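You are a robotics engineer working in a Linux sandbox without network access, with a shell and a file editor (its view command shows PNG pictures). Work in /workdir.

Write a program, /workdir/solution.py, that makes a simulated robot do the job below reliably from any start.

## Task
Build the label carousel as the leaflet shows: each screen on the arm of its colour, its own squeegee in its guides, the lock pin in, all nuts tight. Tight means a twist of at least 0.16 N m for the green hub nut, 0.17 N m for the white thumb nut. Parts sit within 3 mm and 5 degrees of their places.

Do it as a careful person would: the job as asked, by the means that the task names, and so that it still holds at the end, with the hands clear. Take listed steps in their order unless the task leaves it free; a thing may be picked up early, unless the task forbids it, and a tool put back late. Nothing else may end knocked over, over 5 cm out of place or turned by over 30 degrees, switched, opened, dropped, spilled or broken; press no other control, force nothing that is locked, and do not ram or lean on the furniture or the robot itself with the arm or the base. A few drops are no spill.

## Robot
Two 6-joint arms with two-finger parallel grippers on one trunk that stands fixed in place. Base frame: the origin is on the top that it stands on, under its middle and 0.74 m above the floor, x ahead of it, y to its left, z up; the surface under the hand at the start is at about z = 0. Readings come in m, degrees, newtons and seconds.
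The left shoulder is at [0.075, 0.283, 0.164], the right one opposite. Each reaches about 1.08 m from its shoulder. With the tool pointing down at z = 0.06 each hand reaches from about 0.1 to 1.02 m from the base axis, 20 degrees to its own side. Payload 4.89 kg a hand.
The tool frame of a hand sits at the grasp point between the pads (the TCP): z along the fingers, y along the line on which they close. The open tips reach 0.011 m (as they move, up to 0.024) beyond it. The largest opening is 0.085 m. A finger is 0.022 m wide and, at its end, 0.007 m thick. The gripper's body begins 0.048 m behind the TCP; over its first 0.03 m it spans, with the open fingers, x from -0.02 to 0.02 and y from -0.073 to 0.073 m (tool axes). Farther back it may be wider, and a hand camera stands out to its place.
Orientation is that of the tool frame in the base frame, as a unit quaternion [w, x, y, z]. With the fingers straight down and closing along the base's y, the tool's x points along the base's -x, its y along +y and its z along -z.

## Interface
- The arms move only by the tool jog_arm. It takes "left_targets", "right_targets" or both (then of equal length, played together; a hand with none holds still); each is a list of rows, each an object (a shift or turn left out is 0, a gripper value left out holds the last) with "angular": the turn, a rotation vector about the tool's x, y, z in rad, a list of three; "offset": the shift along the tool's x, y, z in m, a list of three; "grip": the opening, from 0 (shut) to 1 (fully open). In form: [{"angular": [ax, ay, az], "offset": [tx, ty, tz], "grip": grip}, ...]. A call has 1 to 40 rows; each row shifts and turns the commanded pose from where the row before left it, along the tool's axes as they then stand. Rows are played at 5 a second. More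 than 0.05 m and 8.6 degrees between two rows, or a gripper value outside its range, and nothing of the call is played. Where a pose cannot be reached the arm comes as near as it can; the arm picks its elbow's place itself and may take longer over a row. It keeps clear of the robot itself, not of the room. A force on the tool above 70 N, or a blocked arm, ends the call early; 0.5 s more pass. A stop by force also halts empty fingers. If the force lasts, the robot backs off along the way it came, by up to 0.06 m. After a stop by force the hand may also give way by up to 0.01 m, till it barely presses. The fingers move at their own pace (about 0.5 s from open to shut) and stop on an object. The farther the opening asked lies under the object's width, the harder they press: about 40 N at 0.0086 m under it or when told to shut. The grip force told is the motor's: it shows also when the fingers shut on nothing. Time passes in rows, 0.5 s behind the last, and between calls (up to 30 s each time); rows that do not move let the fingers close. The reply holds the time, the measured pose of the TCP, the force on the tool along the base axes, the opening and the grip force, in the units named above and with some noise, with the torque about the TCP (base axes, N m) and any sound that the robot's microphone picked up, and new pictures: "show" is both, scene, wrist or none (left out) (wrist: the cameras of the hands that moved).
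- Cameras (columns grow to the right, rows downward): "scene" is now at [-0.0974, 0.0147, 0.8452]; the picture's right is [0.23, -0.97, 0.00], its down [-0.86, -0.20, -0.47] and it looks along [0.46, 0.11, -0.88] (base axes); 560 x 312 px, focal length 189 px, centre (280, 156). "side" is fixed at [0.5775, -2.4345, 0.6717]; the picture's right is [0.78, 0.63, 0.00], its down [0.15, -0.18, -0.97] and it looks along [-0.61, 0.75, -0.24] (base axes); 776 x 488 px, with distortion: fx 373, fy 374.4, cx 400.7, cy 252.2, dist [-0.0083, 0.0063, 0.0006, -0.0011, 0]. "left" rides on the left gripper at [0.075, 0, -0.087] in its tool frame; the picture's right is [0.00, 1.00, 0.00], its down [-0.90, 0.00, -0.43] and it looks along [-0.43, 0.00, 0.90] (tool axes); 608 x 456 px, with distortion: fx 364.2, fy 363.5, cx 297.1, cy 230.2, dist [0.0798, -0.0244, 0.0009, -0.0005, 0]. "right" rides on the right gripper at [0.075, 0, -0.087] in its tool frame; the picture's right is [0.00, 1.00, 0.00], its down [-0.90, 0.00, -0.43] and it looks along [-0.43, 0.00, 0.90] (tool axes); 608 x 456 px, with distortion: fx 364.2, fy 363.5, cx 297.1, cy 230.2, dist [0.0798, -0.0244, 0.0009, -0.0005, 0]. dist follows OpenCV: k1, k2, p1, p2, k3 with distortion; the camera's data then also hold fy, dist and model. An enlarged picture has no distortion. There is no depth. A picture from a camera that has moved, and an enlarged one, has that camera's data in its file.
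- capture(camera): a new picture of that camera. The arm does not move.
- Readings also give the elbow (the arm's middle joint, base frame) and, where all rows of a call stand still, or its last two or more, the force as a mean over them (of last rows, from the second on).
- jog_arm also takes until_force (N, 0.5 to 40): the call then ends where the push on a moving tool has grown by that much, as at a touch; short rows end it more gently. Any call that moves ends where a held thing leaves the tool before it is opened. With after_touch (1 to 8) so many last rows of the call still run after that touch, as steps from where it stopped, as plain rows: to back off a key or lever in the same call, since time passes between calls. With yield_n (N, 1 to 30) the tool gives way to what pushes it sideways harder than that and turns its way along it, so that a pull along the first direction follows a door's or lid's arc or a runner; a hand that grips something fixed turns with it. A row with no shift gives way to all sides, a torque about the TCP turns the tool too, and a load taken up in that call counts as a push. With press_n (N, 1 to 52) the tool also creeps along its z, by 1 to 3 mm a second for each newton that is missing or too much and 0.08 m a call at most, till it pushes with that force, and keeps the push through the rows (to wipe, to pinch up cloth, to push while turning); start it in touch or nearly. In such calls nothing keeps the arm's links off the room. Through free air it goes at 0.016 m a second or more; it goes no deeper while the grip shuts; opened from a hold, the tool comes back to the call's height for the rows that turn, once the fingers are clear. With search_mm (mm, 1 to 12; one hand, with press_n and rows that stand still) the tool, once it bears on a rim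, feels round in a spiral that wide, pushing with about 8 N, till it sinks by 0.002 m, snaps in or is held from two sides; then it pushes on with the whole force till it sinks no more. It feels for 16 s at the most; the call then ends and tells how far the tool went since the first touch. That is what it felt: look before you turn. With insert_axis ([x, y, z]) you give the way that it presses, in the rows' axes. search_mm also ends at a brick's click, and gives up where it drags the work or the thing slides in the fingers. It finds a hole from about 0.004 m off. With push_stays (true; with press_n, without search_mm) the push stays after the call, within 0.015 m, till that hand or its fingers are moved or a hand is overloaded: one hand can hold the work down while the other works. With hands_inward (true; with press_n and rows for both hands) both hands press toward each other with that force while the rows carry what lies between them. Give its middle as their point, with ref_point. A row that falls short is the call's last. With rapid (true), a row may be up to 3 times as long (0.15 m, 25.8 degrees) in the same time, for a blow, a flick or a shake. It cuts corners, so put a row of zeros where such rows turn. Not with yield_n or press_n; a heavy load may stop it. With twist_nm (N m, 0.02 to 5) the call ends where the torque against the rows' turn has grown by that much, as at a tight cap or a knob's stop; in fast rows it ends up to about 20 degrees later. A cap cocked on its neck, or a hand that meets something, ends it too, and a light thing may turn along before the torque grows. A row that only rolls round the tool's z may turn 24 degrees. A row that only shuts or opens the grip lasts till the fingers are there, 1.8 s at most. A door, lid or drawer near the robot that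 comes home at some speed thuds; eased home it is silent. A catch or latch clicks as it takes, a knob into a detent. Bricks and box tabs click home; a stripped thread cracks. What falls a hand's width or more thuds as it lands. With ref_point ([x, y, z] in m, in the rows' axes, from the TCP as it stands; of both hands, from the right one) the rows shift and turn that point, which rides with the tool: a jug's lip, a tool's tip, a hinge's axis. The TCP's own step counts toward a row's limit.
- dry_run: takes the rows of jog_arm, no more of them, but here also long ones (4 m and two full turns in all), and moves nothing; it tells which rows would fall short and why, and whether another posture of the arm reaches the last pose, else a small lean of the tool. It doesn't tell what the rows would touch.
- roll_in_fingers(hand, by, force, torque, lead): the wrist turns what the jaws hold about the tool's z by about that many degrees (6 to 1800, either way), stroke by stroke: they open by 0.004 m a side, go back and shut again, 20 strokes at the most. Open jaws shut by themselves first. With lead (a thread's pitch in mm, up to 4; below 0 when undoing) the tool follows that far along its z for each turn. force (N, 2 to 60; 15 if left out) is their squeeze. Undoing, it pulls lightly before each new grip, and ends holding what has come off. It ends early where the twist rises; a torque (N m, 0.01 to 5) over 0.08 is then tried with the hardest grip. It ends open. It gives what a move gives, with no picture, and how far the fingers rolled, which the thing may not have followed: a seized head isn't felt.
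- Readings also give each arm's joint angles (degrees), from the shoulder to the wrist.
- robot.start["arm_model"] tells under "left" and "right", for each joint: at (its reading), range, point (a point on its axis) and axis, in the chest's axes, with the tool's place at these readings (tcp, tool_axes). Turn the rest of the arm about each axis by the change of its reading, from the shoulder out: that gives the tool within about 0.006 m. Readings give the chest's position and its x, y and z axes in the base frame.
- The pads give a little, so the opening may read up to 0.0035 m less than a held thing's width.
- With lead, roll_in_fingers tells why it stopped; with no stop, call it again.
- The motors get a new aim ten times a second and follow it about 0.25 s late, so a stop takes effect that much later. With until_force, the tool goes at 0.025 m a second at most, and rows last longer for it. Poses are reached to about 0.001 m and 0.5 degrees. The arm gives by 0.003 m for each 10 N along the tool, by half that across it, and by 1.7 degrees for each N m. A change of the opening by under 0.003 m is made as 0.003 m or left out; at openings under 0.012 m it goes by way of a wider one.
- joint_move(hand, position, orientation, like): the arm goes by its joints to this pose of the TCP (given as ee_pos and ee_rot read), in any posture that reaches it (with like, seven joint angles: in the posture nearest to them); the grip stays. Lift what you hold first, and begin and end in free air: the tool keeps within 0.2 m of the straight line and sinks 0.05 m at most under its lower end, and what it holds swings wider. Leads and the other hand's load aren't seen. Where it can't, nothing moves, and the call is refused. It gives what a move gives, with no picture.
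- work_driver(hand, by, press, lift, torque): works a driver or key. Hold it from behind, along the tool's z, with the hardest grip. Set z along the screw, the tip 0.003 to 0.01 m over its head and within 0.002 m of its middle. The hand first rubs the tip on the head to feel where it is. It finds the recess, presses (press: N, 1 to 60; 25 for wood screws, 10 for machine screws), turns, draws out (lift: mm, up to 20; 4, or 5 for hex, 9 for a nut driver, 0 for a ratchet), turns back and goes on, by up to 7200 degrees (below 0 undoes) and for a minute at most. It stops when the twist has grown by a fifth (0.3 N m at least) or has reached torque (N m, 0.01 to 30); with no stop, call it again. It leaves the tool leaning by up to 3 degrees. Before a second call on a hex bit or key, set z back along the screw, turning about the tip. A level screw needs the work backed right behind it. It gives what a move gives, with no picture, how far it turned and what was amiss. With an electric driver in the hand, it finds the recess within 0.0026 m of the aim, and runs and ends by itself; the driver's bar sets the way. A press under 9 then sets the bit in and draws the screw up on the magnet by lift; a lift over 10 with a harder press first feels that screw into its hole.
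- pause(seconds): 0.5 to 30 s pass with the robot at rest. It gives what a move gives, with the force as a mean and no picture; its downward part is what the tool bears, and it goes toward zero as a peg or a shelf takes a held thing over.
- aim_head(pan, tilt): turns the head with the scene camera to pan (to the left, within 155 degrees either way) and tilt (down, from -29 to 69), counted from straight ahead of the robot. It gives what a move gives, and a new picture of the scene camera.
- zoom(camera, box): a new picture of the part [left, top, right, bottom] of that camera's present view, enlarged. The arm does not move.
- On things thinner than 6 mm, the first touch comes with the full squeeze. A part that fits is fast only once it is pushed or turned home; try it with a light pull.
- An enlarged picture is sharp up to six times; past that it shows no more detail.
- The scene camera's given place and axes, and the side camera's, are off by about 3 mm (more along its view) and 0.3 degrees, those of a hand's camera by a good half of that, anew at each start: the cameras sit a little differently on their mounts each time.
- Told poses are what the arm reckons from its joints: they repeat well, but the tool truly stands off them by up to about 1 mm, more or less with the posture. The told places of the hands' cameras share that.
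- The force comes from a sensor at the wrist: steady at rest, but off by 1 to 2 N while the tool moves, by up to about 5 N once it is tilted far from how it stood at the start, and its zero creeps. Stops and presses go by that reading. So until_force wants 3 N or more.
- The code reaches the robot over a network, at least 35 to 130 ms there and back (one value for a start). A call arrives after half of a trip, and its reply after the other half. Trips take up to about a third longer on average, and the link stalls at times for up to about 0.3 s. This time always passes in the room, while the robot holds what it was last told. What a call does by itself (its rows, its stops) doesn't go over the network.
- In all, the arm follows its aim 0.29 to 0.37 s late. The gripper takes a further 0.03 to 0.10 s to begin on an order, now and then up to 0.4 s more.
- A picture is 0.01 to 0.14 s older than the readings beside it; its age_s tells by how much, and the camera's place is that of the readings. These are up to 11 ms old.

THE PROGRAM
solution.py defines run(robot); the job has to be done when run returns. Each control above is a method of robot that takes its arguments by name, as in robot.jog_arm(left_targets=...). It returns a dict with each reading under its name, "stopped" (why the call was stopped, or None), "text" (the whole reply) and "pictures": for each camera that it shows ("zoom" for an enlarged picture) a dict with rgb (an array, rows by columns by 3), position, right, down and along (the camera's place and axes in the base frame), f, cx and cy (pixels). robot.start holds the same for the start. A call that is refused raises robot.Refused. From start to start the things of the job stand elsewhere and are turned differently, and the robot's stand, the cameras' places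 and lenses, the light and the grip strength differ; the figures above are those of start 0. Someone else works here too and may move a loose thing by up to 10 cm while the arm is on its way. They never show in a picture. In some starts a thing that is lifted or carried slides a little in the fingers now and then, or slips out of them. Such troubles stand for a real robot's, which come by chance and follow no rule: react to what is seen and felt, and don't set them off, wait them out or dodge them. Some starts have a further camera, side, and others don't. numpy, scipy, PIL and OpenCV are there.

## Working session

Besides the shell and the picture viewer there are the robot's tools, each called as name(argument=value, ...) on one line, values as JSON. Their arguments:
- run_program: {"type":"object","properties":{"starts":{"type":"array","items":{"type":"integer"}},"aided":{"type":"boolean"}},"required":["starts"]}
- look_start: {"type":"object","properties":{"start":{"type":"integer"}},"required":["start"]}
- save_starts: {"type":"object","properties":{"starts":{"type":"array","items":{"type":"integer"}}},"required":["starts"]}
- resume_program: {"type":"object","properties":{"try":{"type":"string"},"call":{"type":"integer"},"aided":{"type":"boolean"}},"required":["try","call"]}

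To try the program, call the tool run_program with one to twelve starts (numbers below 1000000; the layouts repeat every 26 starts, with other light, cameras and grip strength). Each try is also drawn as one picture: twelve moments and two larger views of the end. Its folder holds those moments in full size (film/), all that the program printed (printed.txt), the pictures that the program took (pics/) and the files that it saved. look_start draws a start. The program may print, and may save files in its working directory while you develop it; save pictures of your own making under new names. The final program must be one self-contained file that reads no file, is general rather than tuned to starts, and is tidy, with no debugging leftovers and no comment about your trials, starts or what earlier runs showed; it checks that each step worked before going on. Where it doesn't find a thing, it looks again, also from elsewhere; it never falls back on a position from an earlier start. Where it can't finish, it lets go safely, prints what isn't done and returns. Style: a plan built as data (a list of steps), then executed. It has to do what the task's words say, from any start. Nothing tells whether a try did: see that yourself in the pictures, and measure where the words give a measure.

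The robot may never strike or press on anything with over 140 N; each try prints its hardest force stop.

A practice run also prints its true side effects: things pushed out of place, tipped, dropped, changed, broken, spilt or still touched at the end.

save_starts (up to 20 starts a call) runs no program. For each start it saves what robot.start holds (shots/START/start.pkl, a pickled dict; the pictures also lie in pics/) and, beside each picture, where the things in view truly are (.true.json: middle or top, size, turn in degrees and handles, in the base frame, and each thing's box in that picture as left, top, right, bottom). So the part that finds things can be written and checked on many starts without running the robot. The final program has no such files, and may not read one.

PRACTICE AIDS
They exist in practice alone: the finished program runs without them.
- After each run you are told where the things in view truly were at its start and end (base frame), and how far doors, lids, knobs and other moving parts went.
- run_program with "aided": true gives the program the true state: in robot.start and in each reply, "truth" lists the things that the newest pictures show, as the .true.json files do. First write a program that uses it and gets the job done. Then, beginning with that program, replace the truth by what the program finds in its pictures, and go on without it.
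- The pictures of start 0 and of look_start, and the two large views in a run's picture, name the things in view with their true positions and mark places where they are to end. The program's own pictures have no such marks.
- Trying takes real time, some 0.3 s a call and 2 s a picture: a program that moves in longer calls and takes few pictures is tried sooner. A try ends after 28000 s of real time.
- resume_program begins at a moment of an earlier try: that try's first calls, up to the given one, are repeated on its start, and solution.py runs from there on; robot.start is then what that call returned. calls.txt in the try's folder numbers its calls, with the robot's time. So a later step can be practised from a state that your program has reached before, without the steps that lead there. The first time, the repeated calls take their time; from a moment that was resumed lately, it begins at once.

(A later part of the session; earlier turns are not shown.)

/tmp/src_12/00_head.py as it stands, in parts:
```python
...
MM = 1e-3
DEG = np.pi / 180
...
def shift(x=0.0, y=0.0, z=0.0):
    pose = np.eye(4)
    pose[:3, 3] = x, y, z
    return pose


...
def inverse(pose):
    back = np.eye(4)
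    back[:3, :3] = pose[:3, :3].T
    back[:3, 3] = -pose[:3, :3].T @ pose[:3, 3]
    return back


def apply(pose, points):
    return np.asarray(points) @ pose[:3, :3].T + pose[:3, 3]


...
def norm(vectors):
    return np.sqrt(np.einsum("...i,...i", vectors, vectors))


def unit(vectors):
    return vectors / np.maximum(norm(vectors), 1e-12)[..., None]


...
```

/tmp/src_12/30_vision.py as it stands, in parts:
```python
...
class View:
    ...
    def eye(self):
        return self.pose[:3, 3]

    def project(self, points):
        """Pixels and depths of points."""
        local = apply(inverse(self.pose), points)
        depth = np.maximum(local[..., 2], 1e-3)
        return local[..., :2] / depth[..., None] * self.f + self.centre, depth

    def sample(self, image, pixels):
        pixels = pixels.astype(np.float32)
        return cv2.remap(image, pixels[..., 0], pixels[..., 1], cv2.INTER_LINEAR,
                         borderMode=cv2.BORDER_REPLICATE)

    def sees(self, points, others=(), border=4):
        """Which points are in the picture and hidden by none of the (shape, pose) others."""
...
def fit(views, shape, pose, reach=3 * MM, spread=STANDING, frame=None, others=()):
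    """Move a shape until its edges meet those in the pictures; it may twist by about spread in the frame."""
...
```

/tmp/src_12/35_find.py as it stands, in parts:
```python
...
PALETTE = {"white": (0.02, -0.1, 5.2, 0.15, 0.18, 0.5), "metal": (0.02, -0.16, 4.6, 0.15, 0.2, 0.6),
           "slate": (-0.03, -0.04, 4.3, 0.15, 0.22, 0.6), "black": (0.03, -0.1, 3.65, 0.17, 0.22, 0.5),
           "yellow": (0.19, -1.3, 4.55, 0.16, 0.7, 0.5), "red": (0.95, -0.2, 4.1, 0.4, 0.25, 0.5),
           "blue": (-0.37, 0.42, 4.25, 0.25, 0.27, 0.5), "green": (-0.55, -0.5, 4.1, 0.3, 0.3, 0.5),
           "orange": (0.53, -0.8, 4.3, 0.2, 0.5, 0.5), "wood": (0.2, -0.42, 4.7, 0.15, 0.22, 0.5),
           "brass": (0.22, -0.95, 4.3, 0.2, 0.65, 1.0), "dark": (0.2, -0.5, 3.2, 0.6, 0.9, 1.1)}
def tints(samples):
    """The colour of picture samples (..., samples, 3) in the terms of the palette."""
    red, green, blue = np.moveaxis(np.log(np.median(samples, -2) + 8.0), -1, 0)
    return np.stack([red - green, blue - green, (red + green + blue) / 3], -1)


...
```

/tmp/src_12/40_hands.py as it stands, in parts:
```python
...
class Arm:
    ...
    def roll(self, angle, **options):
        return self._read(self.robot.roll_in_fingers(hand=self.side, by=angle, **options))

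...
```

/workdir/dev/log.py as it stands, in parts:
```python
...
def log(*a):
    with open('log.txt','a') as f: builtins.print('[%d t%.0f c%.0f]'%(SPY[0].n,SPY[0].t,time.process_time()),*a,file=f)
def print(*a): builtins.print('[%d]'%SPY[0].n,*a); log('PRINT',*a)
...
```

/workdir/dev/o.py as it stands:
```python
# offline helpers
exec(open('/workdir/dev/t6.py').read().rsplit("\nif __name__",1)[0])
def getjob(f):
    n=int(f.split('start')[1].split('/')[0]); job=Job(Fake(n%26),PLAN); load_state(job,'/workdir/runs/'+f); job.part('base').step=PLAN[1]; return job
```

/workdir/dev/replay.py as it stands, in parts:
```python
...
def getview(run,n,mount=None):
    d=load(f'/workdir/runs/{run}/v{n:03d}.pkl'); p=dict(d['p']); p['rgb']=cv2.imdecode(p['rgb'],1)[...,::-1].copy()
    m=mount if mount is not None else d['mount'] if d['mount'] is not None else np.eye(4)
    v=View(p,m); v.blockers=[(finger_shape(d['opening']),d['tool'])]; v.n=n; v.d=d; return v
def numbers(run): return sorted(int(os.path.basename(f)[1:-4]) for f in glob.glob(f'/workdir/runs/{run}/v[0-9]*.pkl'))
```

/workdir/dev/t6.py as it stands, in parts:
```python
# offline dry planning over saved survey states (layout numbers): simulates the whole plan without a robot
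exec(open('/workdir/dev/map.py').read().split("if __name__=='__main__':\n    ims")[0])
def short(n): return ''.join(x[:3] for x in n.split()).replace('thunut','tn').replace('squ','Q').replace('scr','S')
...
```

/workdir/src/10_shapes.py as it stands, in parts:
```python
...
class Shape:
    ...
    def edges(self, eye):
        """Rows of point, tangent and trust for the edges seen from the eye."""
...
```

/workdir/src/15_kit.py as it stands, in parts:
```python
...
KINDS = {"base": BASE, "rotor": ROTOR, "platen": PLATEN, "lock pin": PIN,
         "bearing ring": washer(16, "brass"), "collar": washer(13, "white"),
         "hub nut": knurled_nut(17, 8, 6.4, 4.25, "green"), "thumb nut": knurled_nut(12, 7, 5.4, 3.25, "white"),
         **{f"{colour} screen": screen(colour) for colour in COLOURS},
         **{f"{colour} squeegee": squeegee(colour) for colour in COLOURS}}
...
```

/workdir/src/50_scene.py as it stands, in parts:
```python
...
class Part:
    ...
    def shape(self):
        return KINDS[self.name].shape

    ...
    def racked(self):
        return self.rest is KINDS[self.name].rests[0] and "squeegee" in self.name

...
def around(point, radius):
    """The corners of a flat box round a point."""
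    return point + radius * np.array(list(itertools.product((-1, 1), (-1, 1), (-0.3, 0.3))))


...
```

View /tmp/m.png

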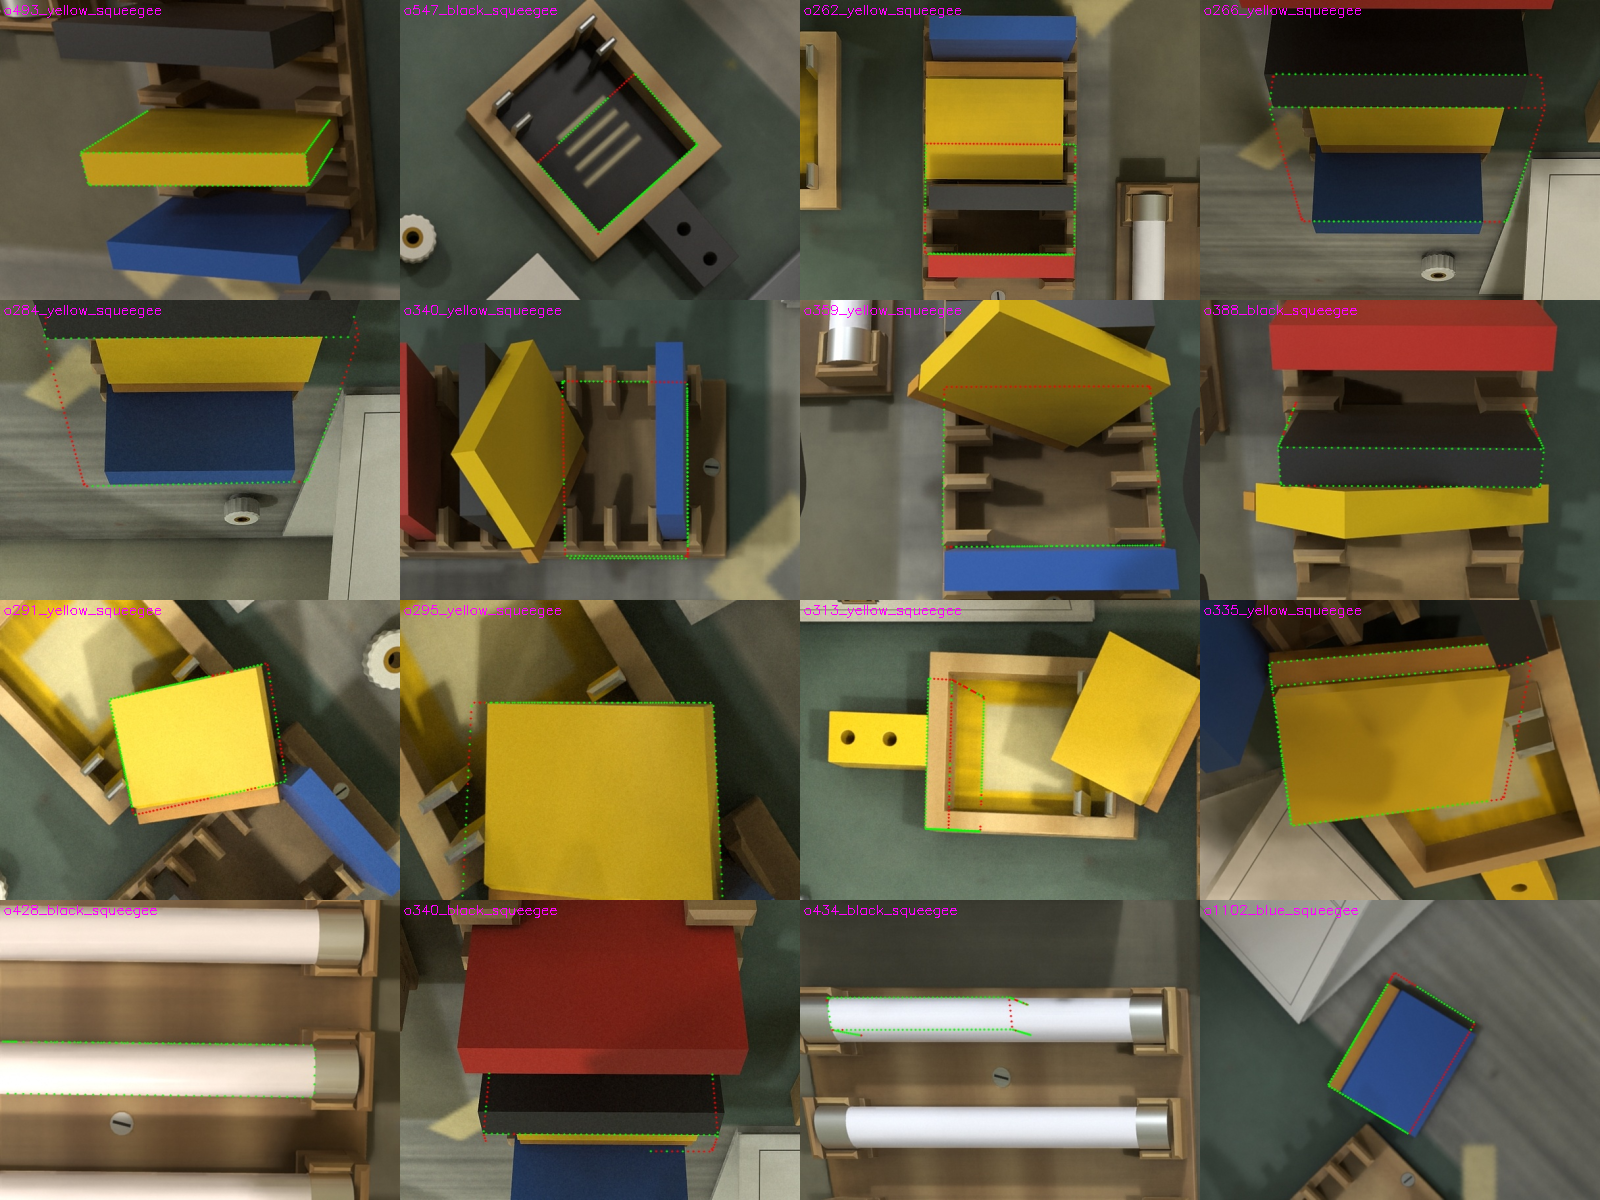

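```bash
cd /workdir; cat > /tmp/slab.py <<'E'
def likeness(view, colour):
    """How like a colour each pixel is, from zero to one; brightness counts only against black."""
    expected, seen = np.array(PALETTE[colour]), tints(cv2.GaussianBlur(view.rgb, (0, 0), 1.5)[..., None, :])
    alike = np.exp(-(((seen - expected[:3]) / expected[3:])[..., :2] ** 2).sum(-1))
    return (alike * (np.clip(4.7 - seen[..., 2], 0, 1) if colour == "black" else 1)).astype(np.float32)


def standing_out(view, image, half, poses, offset):
    """For each pose of a box, how much more the image shows just inside the box's outline than just outside."""
    signs = np.array([np.roll([0, a, b], axis) for axis in range(3) for a in (-1, 1) for b in (-1, 1)])
    rotations, tangents = poses[:, :3, :3].transpose(0, 2, 1), (signs == 0) * half
    sights = (view.eye - poses[:, None, :3, 3]) @ poses[:, :3, :3] - signs * half
    across = np.cross(tangents, unit(sights))
    lengths = norm(across) * (((sights * signs) > 0).sum(-1) == 1)
    outward = unit(across * (across * signs).sum(-1, keepdims=True)) * offset
    points = np.array([signs * half + t * tangents + side * outward for side in (-1, 1) for t in (-0.7, 0, 0.7)])
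    pixels = view.project(points @ rotations + poses[:, None, :3, 3])[0]
    inside, outside = view.sample(image, pixels.reshape(-1, 12, 2)).reshape(2, 3, -1, 12).mean(1)
    return ((inside - outside) * lengths).sum(1) / lengths.sum(1)


def tumble(views, solid, colour, place, random, count=2000):
    """Poses near a place in which a box of a colour stands out in all the views, bred from random ones."""
    images = [likeness(view, colour) for view in views]
    points = place * [1, 1, 0] + random.uniform([-0.1, -0.1, 0], [0.1, 0.1, 0.11], (10 * count, 3))
    shown = np.prod([view.sample(image, view.project(points[:, None])[0])[:, 0] + 0.05 for view, image in zip(views, images)], 0)
    poses = np.tile(np.eye(4), (count, 1, 1))
    poses[:, :3, 3] = random.choice(points, count, p=shown.astype(float) / shown.astype(float).sum())
    poses[:, :3, :3] = Rotation.random(count, random).as_matrix()
    for offset in np.geomspace(5 * MM, 1.5 * MM, 6):
        blurred = [cv2.GaussianBlur(image, (0, 0), 0.6 * offset * view.f / norm(view.eye - place)) for view, image in zip(views, images)]
        merits = np.full(len(poses), -1.0)
        for _ in range(25):
            tried = poses.copy()
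            tried[:, :3, 3] += random.normal(0, 0.6 * offset, (len(poses), 3))
            tried[:, :3, :3] @= Rotation.from_rotvec(random.normal(0, offset / 0.03, (len(poses), 3))).as_matrix()
            scores = np.mean([standing_out(view, image, solid.half, tried, offset) for view, image in zip(views, blurred)], 0)
            poses[scores > merits], merits = tried[scores > merits], np.maximum(scores, merits)
        best = np.argsort(-merits)[:len(poses) // 2]
        poses, merits = poses[best], merits[best]
    return poses @ shift(*-solid.centre), merits
E
cat > /tmp/f.py <<'E'
exec(open("/workdir/dev/o.py").read()); exec(open('/tmp/slab.py').read())
CASES=[('038_start131','yellow',478,494,(467,-68,40)),('038_start131','black',527,620,(433,-66,38)),('038_start138','yellow',257,267,(505,181,45)),('038_start138','yellow',272,325,(505,181,45)),
('038_start139','yellow',332,364,(496,-72,43)),('038_start139','black',392,520,(481,-69,33)),('038_start139','blue',384,555,(455,86,20)),('038_start140','yellow',286,296,(525,240,35)),('038_start140','yellow',301,410,(529,251,29)),('038_start140','black',418,500,(481,181,38))]
FREE=np.array([3*MM]*3+[5*DEG]*3)
def pick(run,a,b,pt,k=3):
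    vs=[v for v in (getview(run,n) for n in numbers(run) if a<=n<=b) if v.sees(around(pt,0.03)).mean()>0.8]
    vs.sort(key=lambda v:-v.f/norm(v.eye-pt)); out=vs[:1]
    while len(out)<min(k,len(vs)): out.append(max(vs,key=lambda v:min(norm(unit(v.eye-pt)-unit(o.eye-pt)) for o in out)+0.02*np.log(v.f/norm(v.eye-pt))))
    return out
def crop(v,pt,shape,pose):
    px,d=v.project(pt[None]); s=v.f/d[0]; k=260/(0.14*s); M=np.array([[k,0,130-k*px[0,0]],[0,k,130-k*px[0,1]]]); im=cv2.warpAffine(np.ascontiguousarray(v.rgb[...,::-1]),M,(260,260),flags=cv2.INTER_CUBIC)
    for q in v.project(apply(pose,shape.edges(apply(inverse(pose),v.eye))[:,:3]))[0]: cv2.circle(im,tuple((M@np.r_[q,1]).round().astype(int).tolist()),0,(0,255,0))
    return im
if __name__=='__main__':
  rows=[]
  for run,c,a,b,pt in CASES:
    pt=np.array(pt)*MM; vs=pick(run,a,b,pt); sh=KINDS[c+' squeegee'].shape; t=time.time()
    poses,m=tumble(vs,sh.solids[1],c,pt+[0.02,-0.02,0],np.random.default_rng(0)); t=time.time()-t
    f=max((fit(vs,sh,p,spread=FREE) for p in poses[:8]),key=lambda f:f.score)
    print(run[-3:],c,[v.n for v in vs],'%.1fs'%t,m[[0,1,3,7,20]],'edge %.2f'%f.score,apply(f.pose,sh.middle)*1e3,f.pose[2,:3])
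    ims=[crop(v,pt,sh,f.pose) for v in vs]; ims+=[ims[0]*0]*(3-len(ims)); rows.append(np.hstack(ims))
  cv2.imwrite('/tmp/m.png',np.vstack([np.hstack(rows[i:i+2]) for i in range(0,len(rows),2)]))
E
python /tmp/f.py
```

```text
131 yellow [487, 493, 483] 1.8s [0.51 0.5  0.49 0.46 0.41] edge 0.87 [467.75 -66.63  37.83] [ 0.01 -0.16  0.99]
131 black [531, 570, 546] 1.3s [0.27 0.26 0.25 0.24 0.22] edge 0.48 [458.1  -16.41  26.05] [ 0.41 -0.07  0.91]
138 yellow [266, 262, 266] 1.7s [0.53 0.53 0.5  0.48 0.45] edge 0.57 [510.36 184.2   45.32] [0.79 0.   0.62]
138 yellow [321, 313, 317] 1.4s [0.43 0.43 0.43 0.42 0.4 ] edge 0.67 [515.65 184.12  31.27] [ 1.   -0.    0.02]
139 yellow [340, 355, 340] 1.6s [0.61 0.6  0.57 0.55 0.44] edge 0.96 [495.47 -73.92  44.95] [ 0.39 -0.54  0.75]
139 black [497, 442, 487] 1.3s [0.2  0.19 0.18 0.15 0.13] edge 0.52 [479.73 -65.42  37.55] [0.13 0.12 0.98]
139 blue [422, 442, 518] 1.6s [0.62 0.62 0.61 0.6  0.57] edge 0.80 [448.08  88.05  19.87] [-0.91  0.29 -0.29]
140 yellow [291, 291] 1.0s [0.54 0.54 0.51 0.44 0.39] edge 0.78 [531.3  244.17  36.25] [-0.97 -0.13 -0.22]
140 yellow [335, 376, 328] 1.4s [0.35 0.34 0.34 0.33 0.32] edge 0.76 [527.4  244.49  29.21] [-0.96 -0.21  0.19]
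140 black [422] 0.5s [0.23 0.23 0.23 0.23 0.2 ] edge 0.86 [486.78 175.52  40.76] [-0.12  0.06  0.99]
```

View /tmp/m.png

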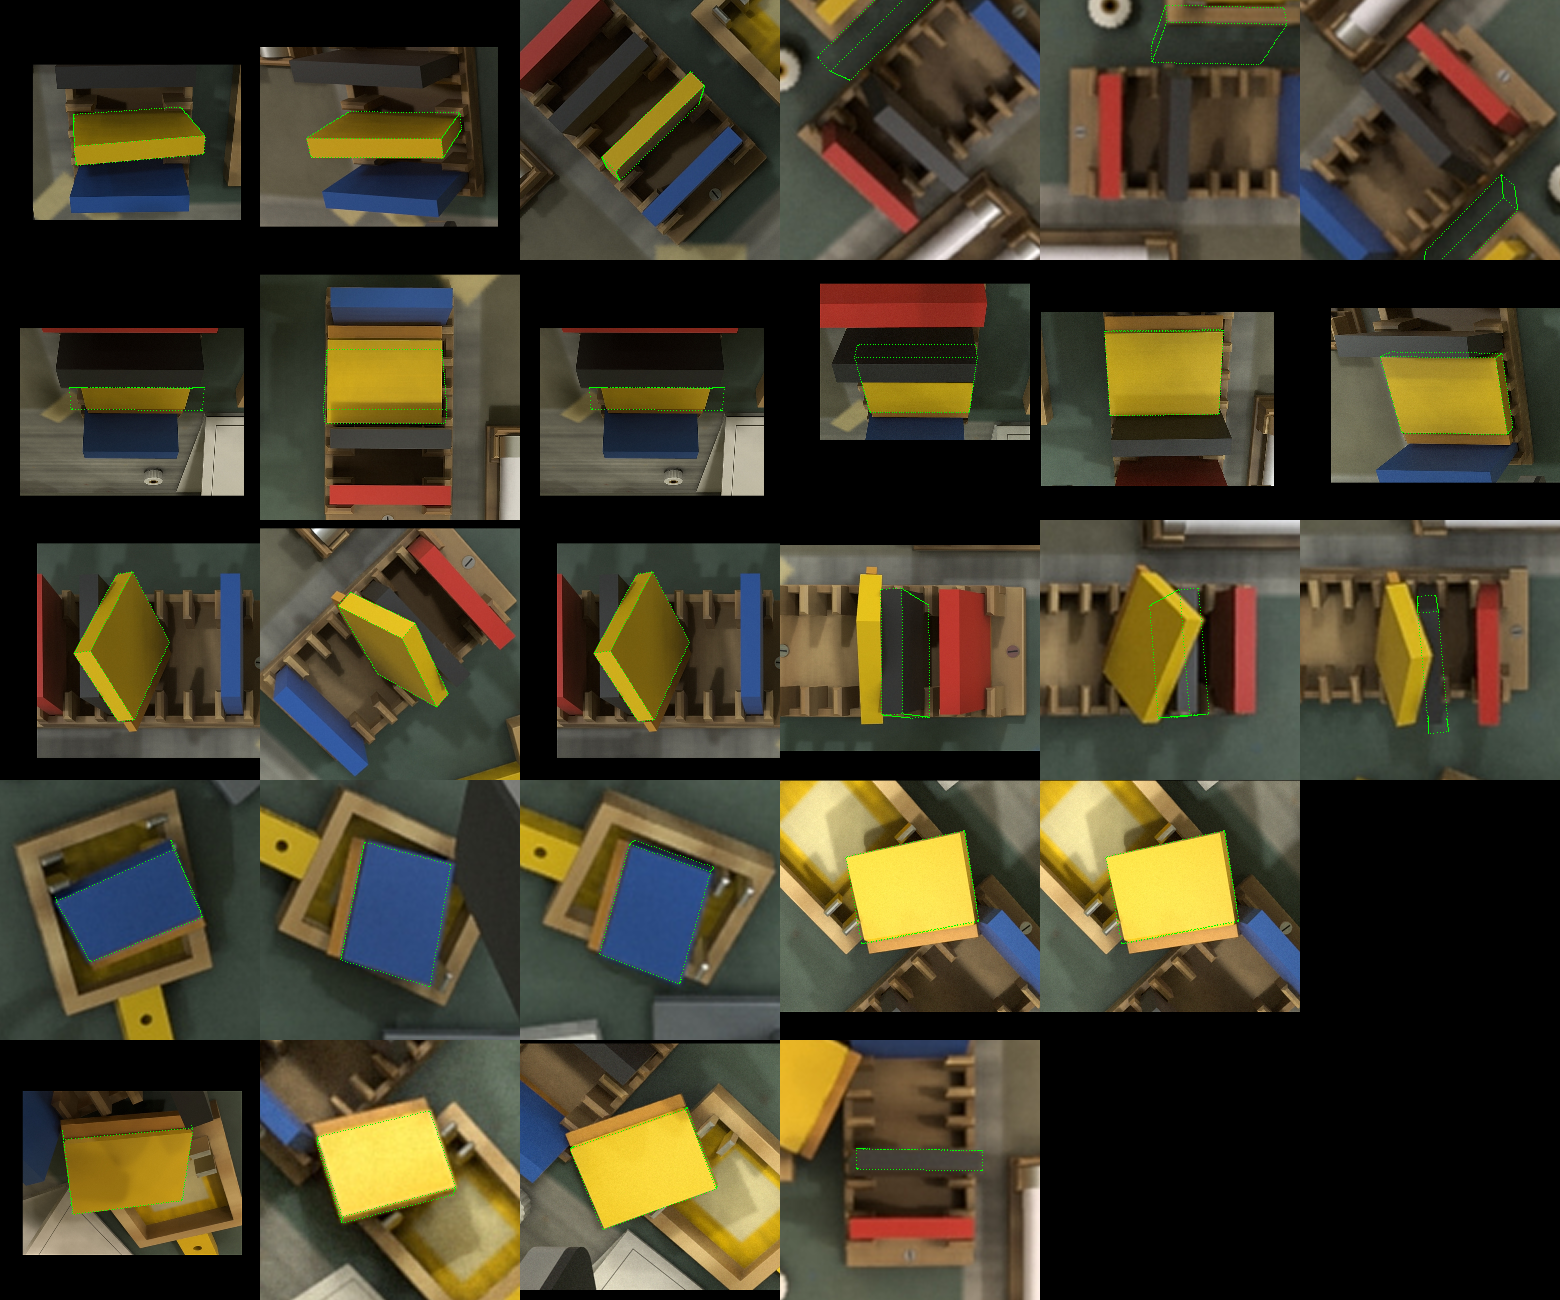

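```bash
cd /workdir && wc -l src/*.py && cat /tmp/slab.py && cat /tmp/f.py
```

```text
   102 src/00_head.py
   160 src/10_shapes.py
   133 src/15_kit.py
   264 src/20_arm.py
   164 src/30_vision.py
    91 src/35_find.py
   142 src/40_hands.py
   451 src/50_scene.py
   158 src/60_ways.py
   137 src/65_carry.py
   559 src/70_job.py
    43 src/90_plan.py
  2404 total
def likeness(view, colour):
    """How like a colour each pixel is, from zero to one; brightness counts only against black."""
    expected, seen = np.array(PALETTE[colour]), tints(cv2.GaussianBlur(view.rgb, (0, 0), 1.5)[..., None, :])
    alike = np.exp(-(((seen - expected[:3]) / expected[3:])[..., :2] ** 2).sum(-1))
    return (alike * (np.clip(4.7 - seen[..., 2], 0, 1) if colour == "black" else 1)).astype(np.float32)


def standing_out(view, image, half, poses, offset):
    """For each pose of a box, how much more the image shows just inside the box's outline than just outside."""
    signs = np.array([np.roll([0, a, b], axis) for axis in range(3) for a in (-1, 1) for b in (-1, 1)])
    rotations, tangents = poses[:, :3, :3].transpose(0, 2, 1), (signs == 0) * half
    sights = (view.eye - poses[:, None, :3, 3]) @ poses[:, :3, :3] - signs * half
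    across = np.cross(tangents, unit(sights))
    lengths = norm(across) * (((sights * signs) > 0).sum(-1) == 1)
    outward = unit(across * (across * signs).sum(-1, keepdims=True)) * offset
    points = np.array([signs * half + t * tangents + side * outward for side in (-1, 1) for t in (-0.7, 0, 0.7)])
    pixels = view.project(points @ rotations + poses[:, None, :3, 3])[0]
    inside, outside = view.sample(image, pixels.reshape(-1, 12, 2)).reshape(2, 3, -1, 12).mean(1)
    return ((inside - outside) * lengths).sum(1) / lengths.sum(1)


def tumble(views, solid, colour, place, random, count=2000):
    """Poses near a place in which a box of a colour stands out in all the views, bred from random ones."""
    images = [likeness(view, colour) for view in views]
    points = place * [1, 1, 0] + random.uniform([-0.1, -0.1, 0], [0.1, 0.1, 0.11], (10 * count, 3))
    shown = np.prod([view.sample(image, view.project(points[:, None])[0])[:, 0] + 0.05 for view, image in zip(views, images)], 0)
    poses = np.tile(np.eye(4), (count, 1, 1))
    poses[:, :3, 3] = random.choice(points, count, p=shown.astype(float) / shown.astype(float).sum())
    poses[:, :3, :3] = Rotation.random(count, random).as_matrix()
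    for offset in np.geomspace(5 * MM, 1.5 * MM, 6):
        blurred = [cv2.GaussianBlur(image, (0, 0), 0.6 * offset * view.f / norm(view.eye - place)) for view, image in zip(views, images)]
        merits = np.full(len(poses), -1.0)
        for _ in range(25):
            tried = poses.copy()
            tried[:, :3, 3] += random.normal(0, 0.6 * offset, (len(poses), 3))
            tried[:, :3, :3] @= Rotation.from_rotvec(random.normal(0, offset / 0.03, (len(poses), 3))).as_matrix()
            scores = np.mean([standing_out(view, image, solid.half, tried, offset) for view, image in zip(views, blurred)], 0)
            poses[scores > merits], merits = tried[scores > merits], np.maximum(scores, merits)
        best = np.argsort(-merits)[:len(poses) // 2]
        poses, merits = poses[best], merits[best]
    return poses @ shift(*-solid.centre), merits
exec(open("/workdir/dev/o.py").read()); exec(open('/tmp/slab.py').read())
CASES=[('038_start131','yellow',478,494,(467,-68,40)),('038_start131','black',527,620,(433,-66,38)),('038_start138','yellow',257,267,(505,181,45)),('038_start138','yellow',272,325,(505,181,45)),
('038_start139','yellow',332,364,(496,-72,43)),('038_start139','black',392,520,(481,-69,33)),('038_start139','blue',384,555,(455,86,20)),('038_start140','yellow',286,296,(525,240,35)),('038_start140','yellow',301,410,(529,251,29)),('038_start140','black',418,500,(481,181,38))]
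FREE=np.array([3*MM]*3+[5*DEG]*3)
def pick(run,a,b,pt,k=3):
    vs=[v for v in (getview(run,n) for n in numbers(run) if a<=n<=b) if v.sees(around(pt,0.03)).mean()>0.8]
    vs.sort(key=lambda v:-v.f/norm(v.eye-pt)); out=vs[:1]
    while len(out)<min(k,len(vs)): out.append(max(vs,key=lambda v:min(norm(unit(v.eye-pt)-unit(o.eye-pt)) for o in out)+0.02*np.log(v.f/norm(v.eye-pt))))
    return out
def crop(v,pt,shape,pose):
    px,d=v.project(pt[None]); s=v.f/d[0]; k=260/(0.14*s); M=np.array([[k,0,130-k*px[0,0]],[0,k,130-k*px[0,1]]]); im=cv2.warpAffine(np.ascontiguousarray(v.rgb[...,::-1]),M,(260,260),flags=cv2.INTER_CUBIC)
    for q in v.project(apply(pose,shape.edges(apply(inverse(pose),v.eye))[:,:3]))[0]: cv2.circle(im,tuple((M@np.r_[q,1]).round().astype(int).tolist()),0,(0,255,0))
    return im
if __name__=='__main__':
  rows=[]
  for run,c,a,b,pt in CASES:
    pt=np.array(pt)*MM; vs=pick(run,a,b,pt); sh=KINDS[c+' squeegee'].shape; t=time.time()
    poses,m=tumble(vs,sh.solids[1],c,pt+[0.02,-0.02,0],np.random.default_rng(0)); t=time.time()-t
    f=max((fit(vs,sh,p,spread=FREE) for p in poses[:8]),key=lambda f:f.score)
    print(run[-3:],c,[v.n for v in vs],'%.1fs'%t,m[[0,1,3,7,20]],'edge %.2f'%f.score,apply(f.pose,sh.middle)*1e3,f.pose[2,:3])
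    ims=[crop(v,pt,sh,f.pose) for v in vs]; ims+=[ims[0]*0]*(3-len(ims)); rows.append(np.hstack(ims))
  cv2.imwrite('/tmp/m.png',np.vstack([np.hstack(rows[i:i+2]) for i in range(0,len(rows),2)]))
```

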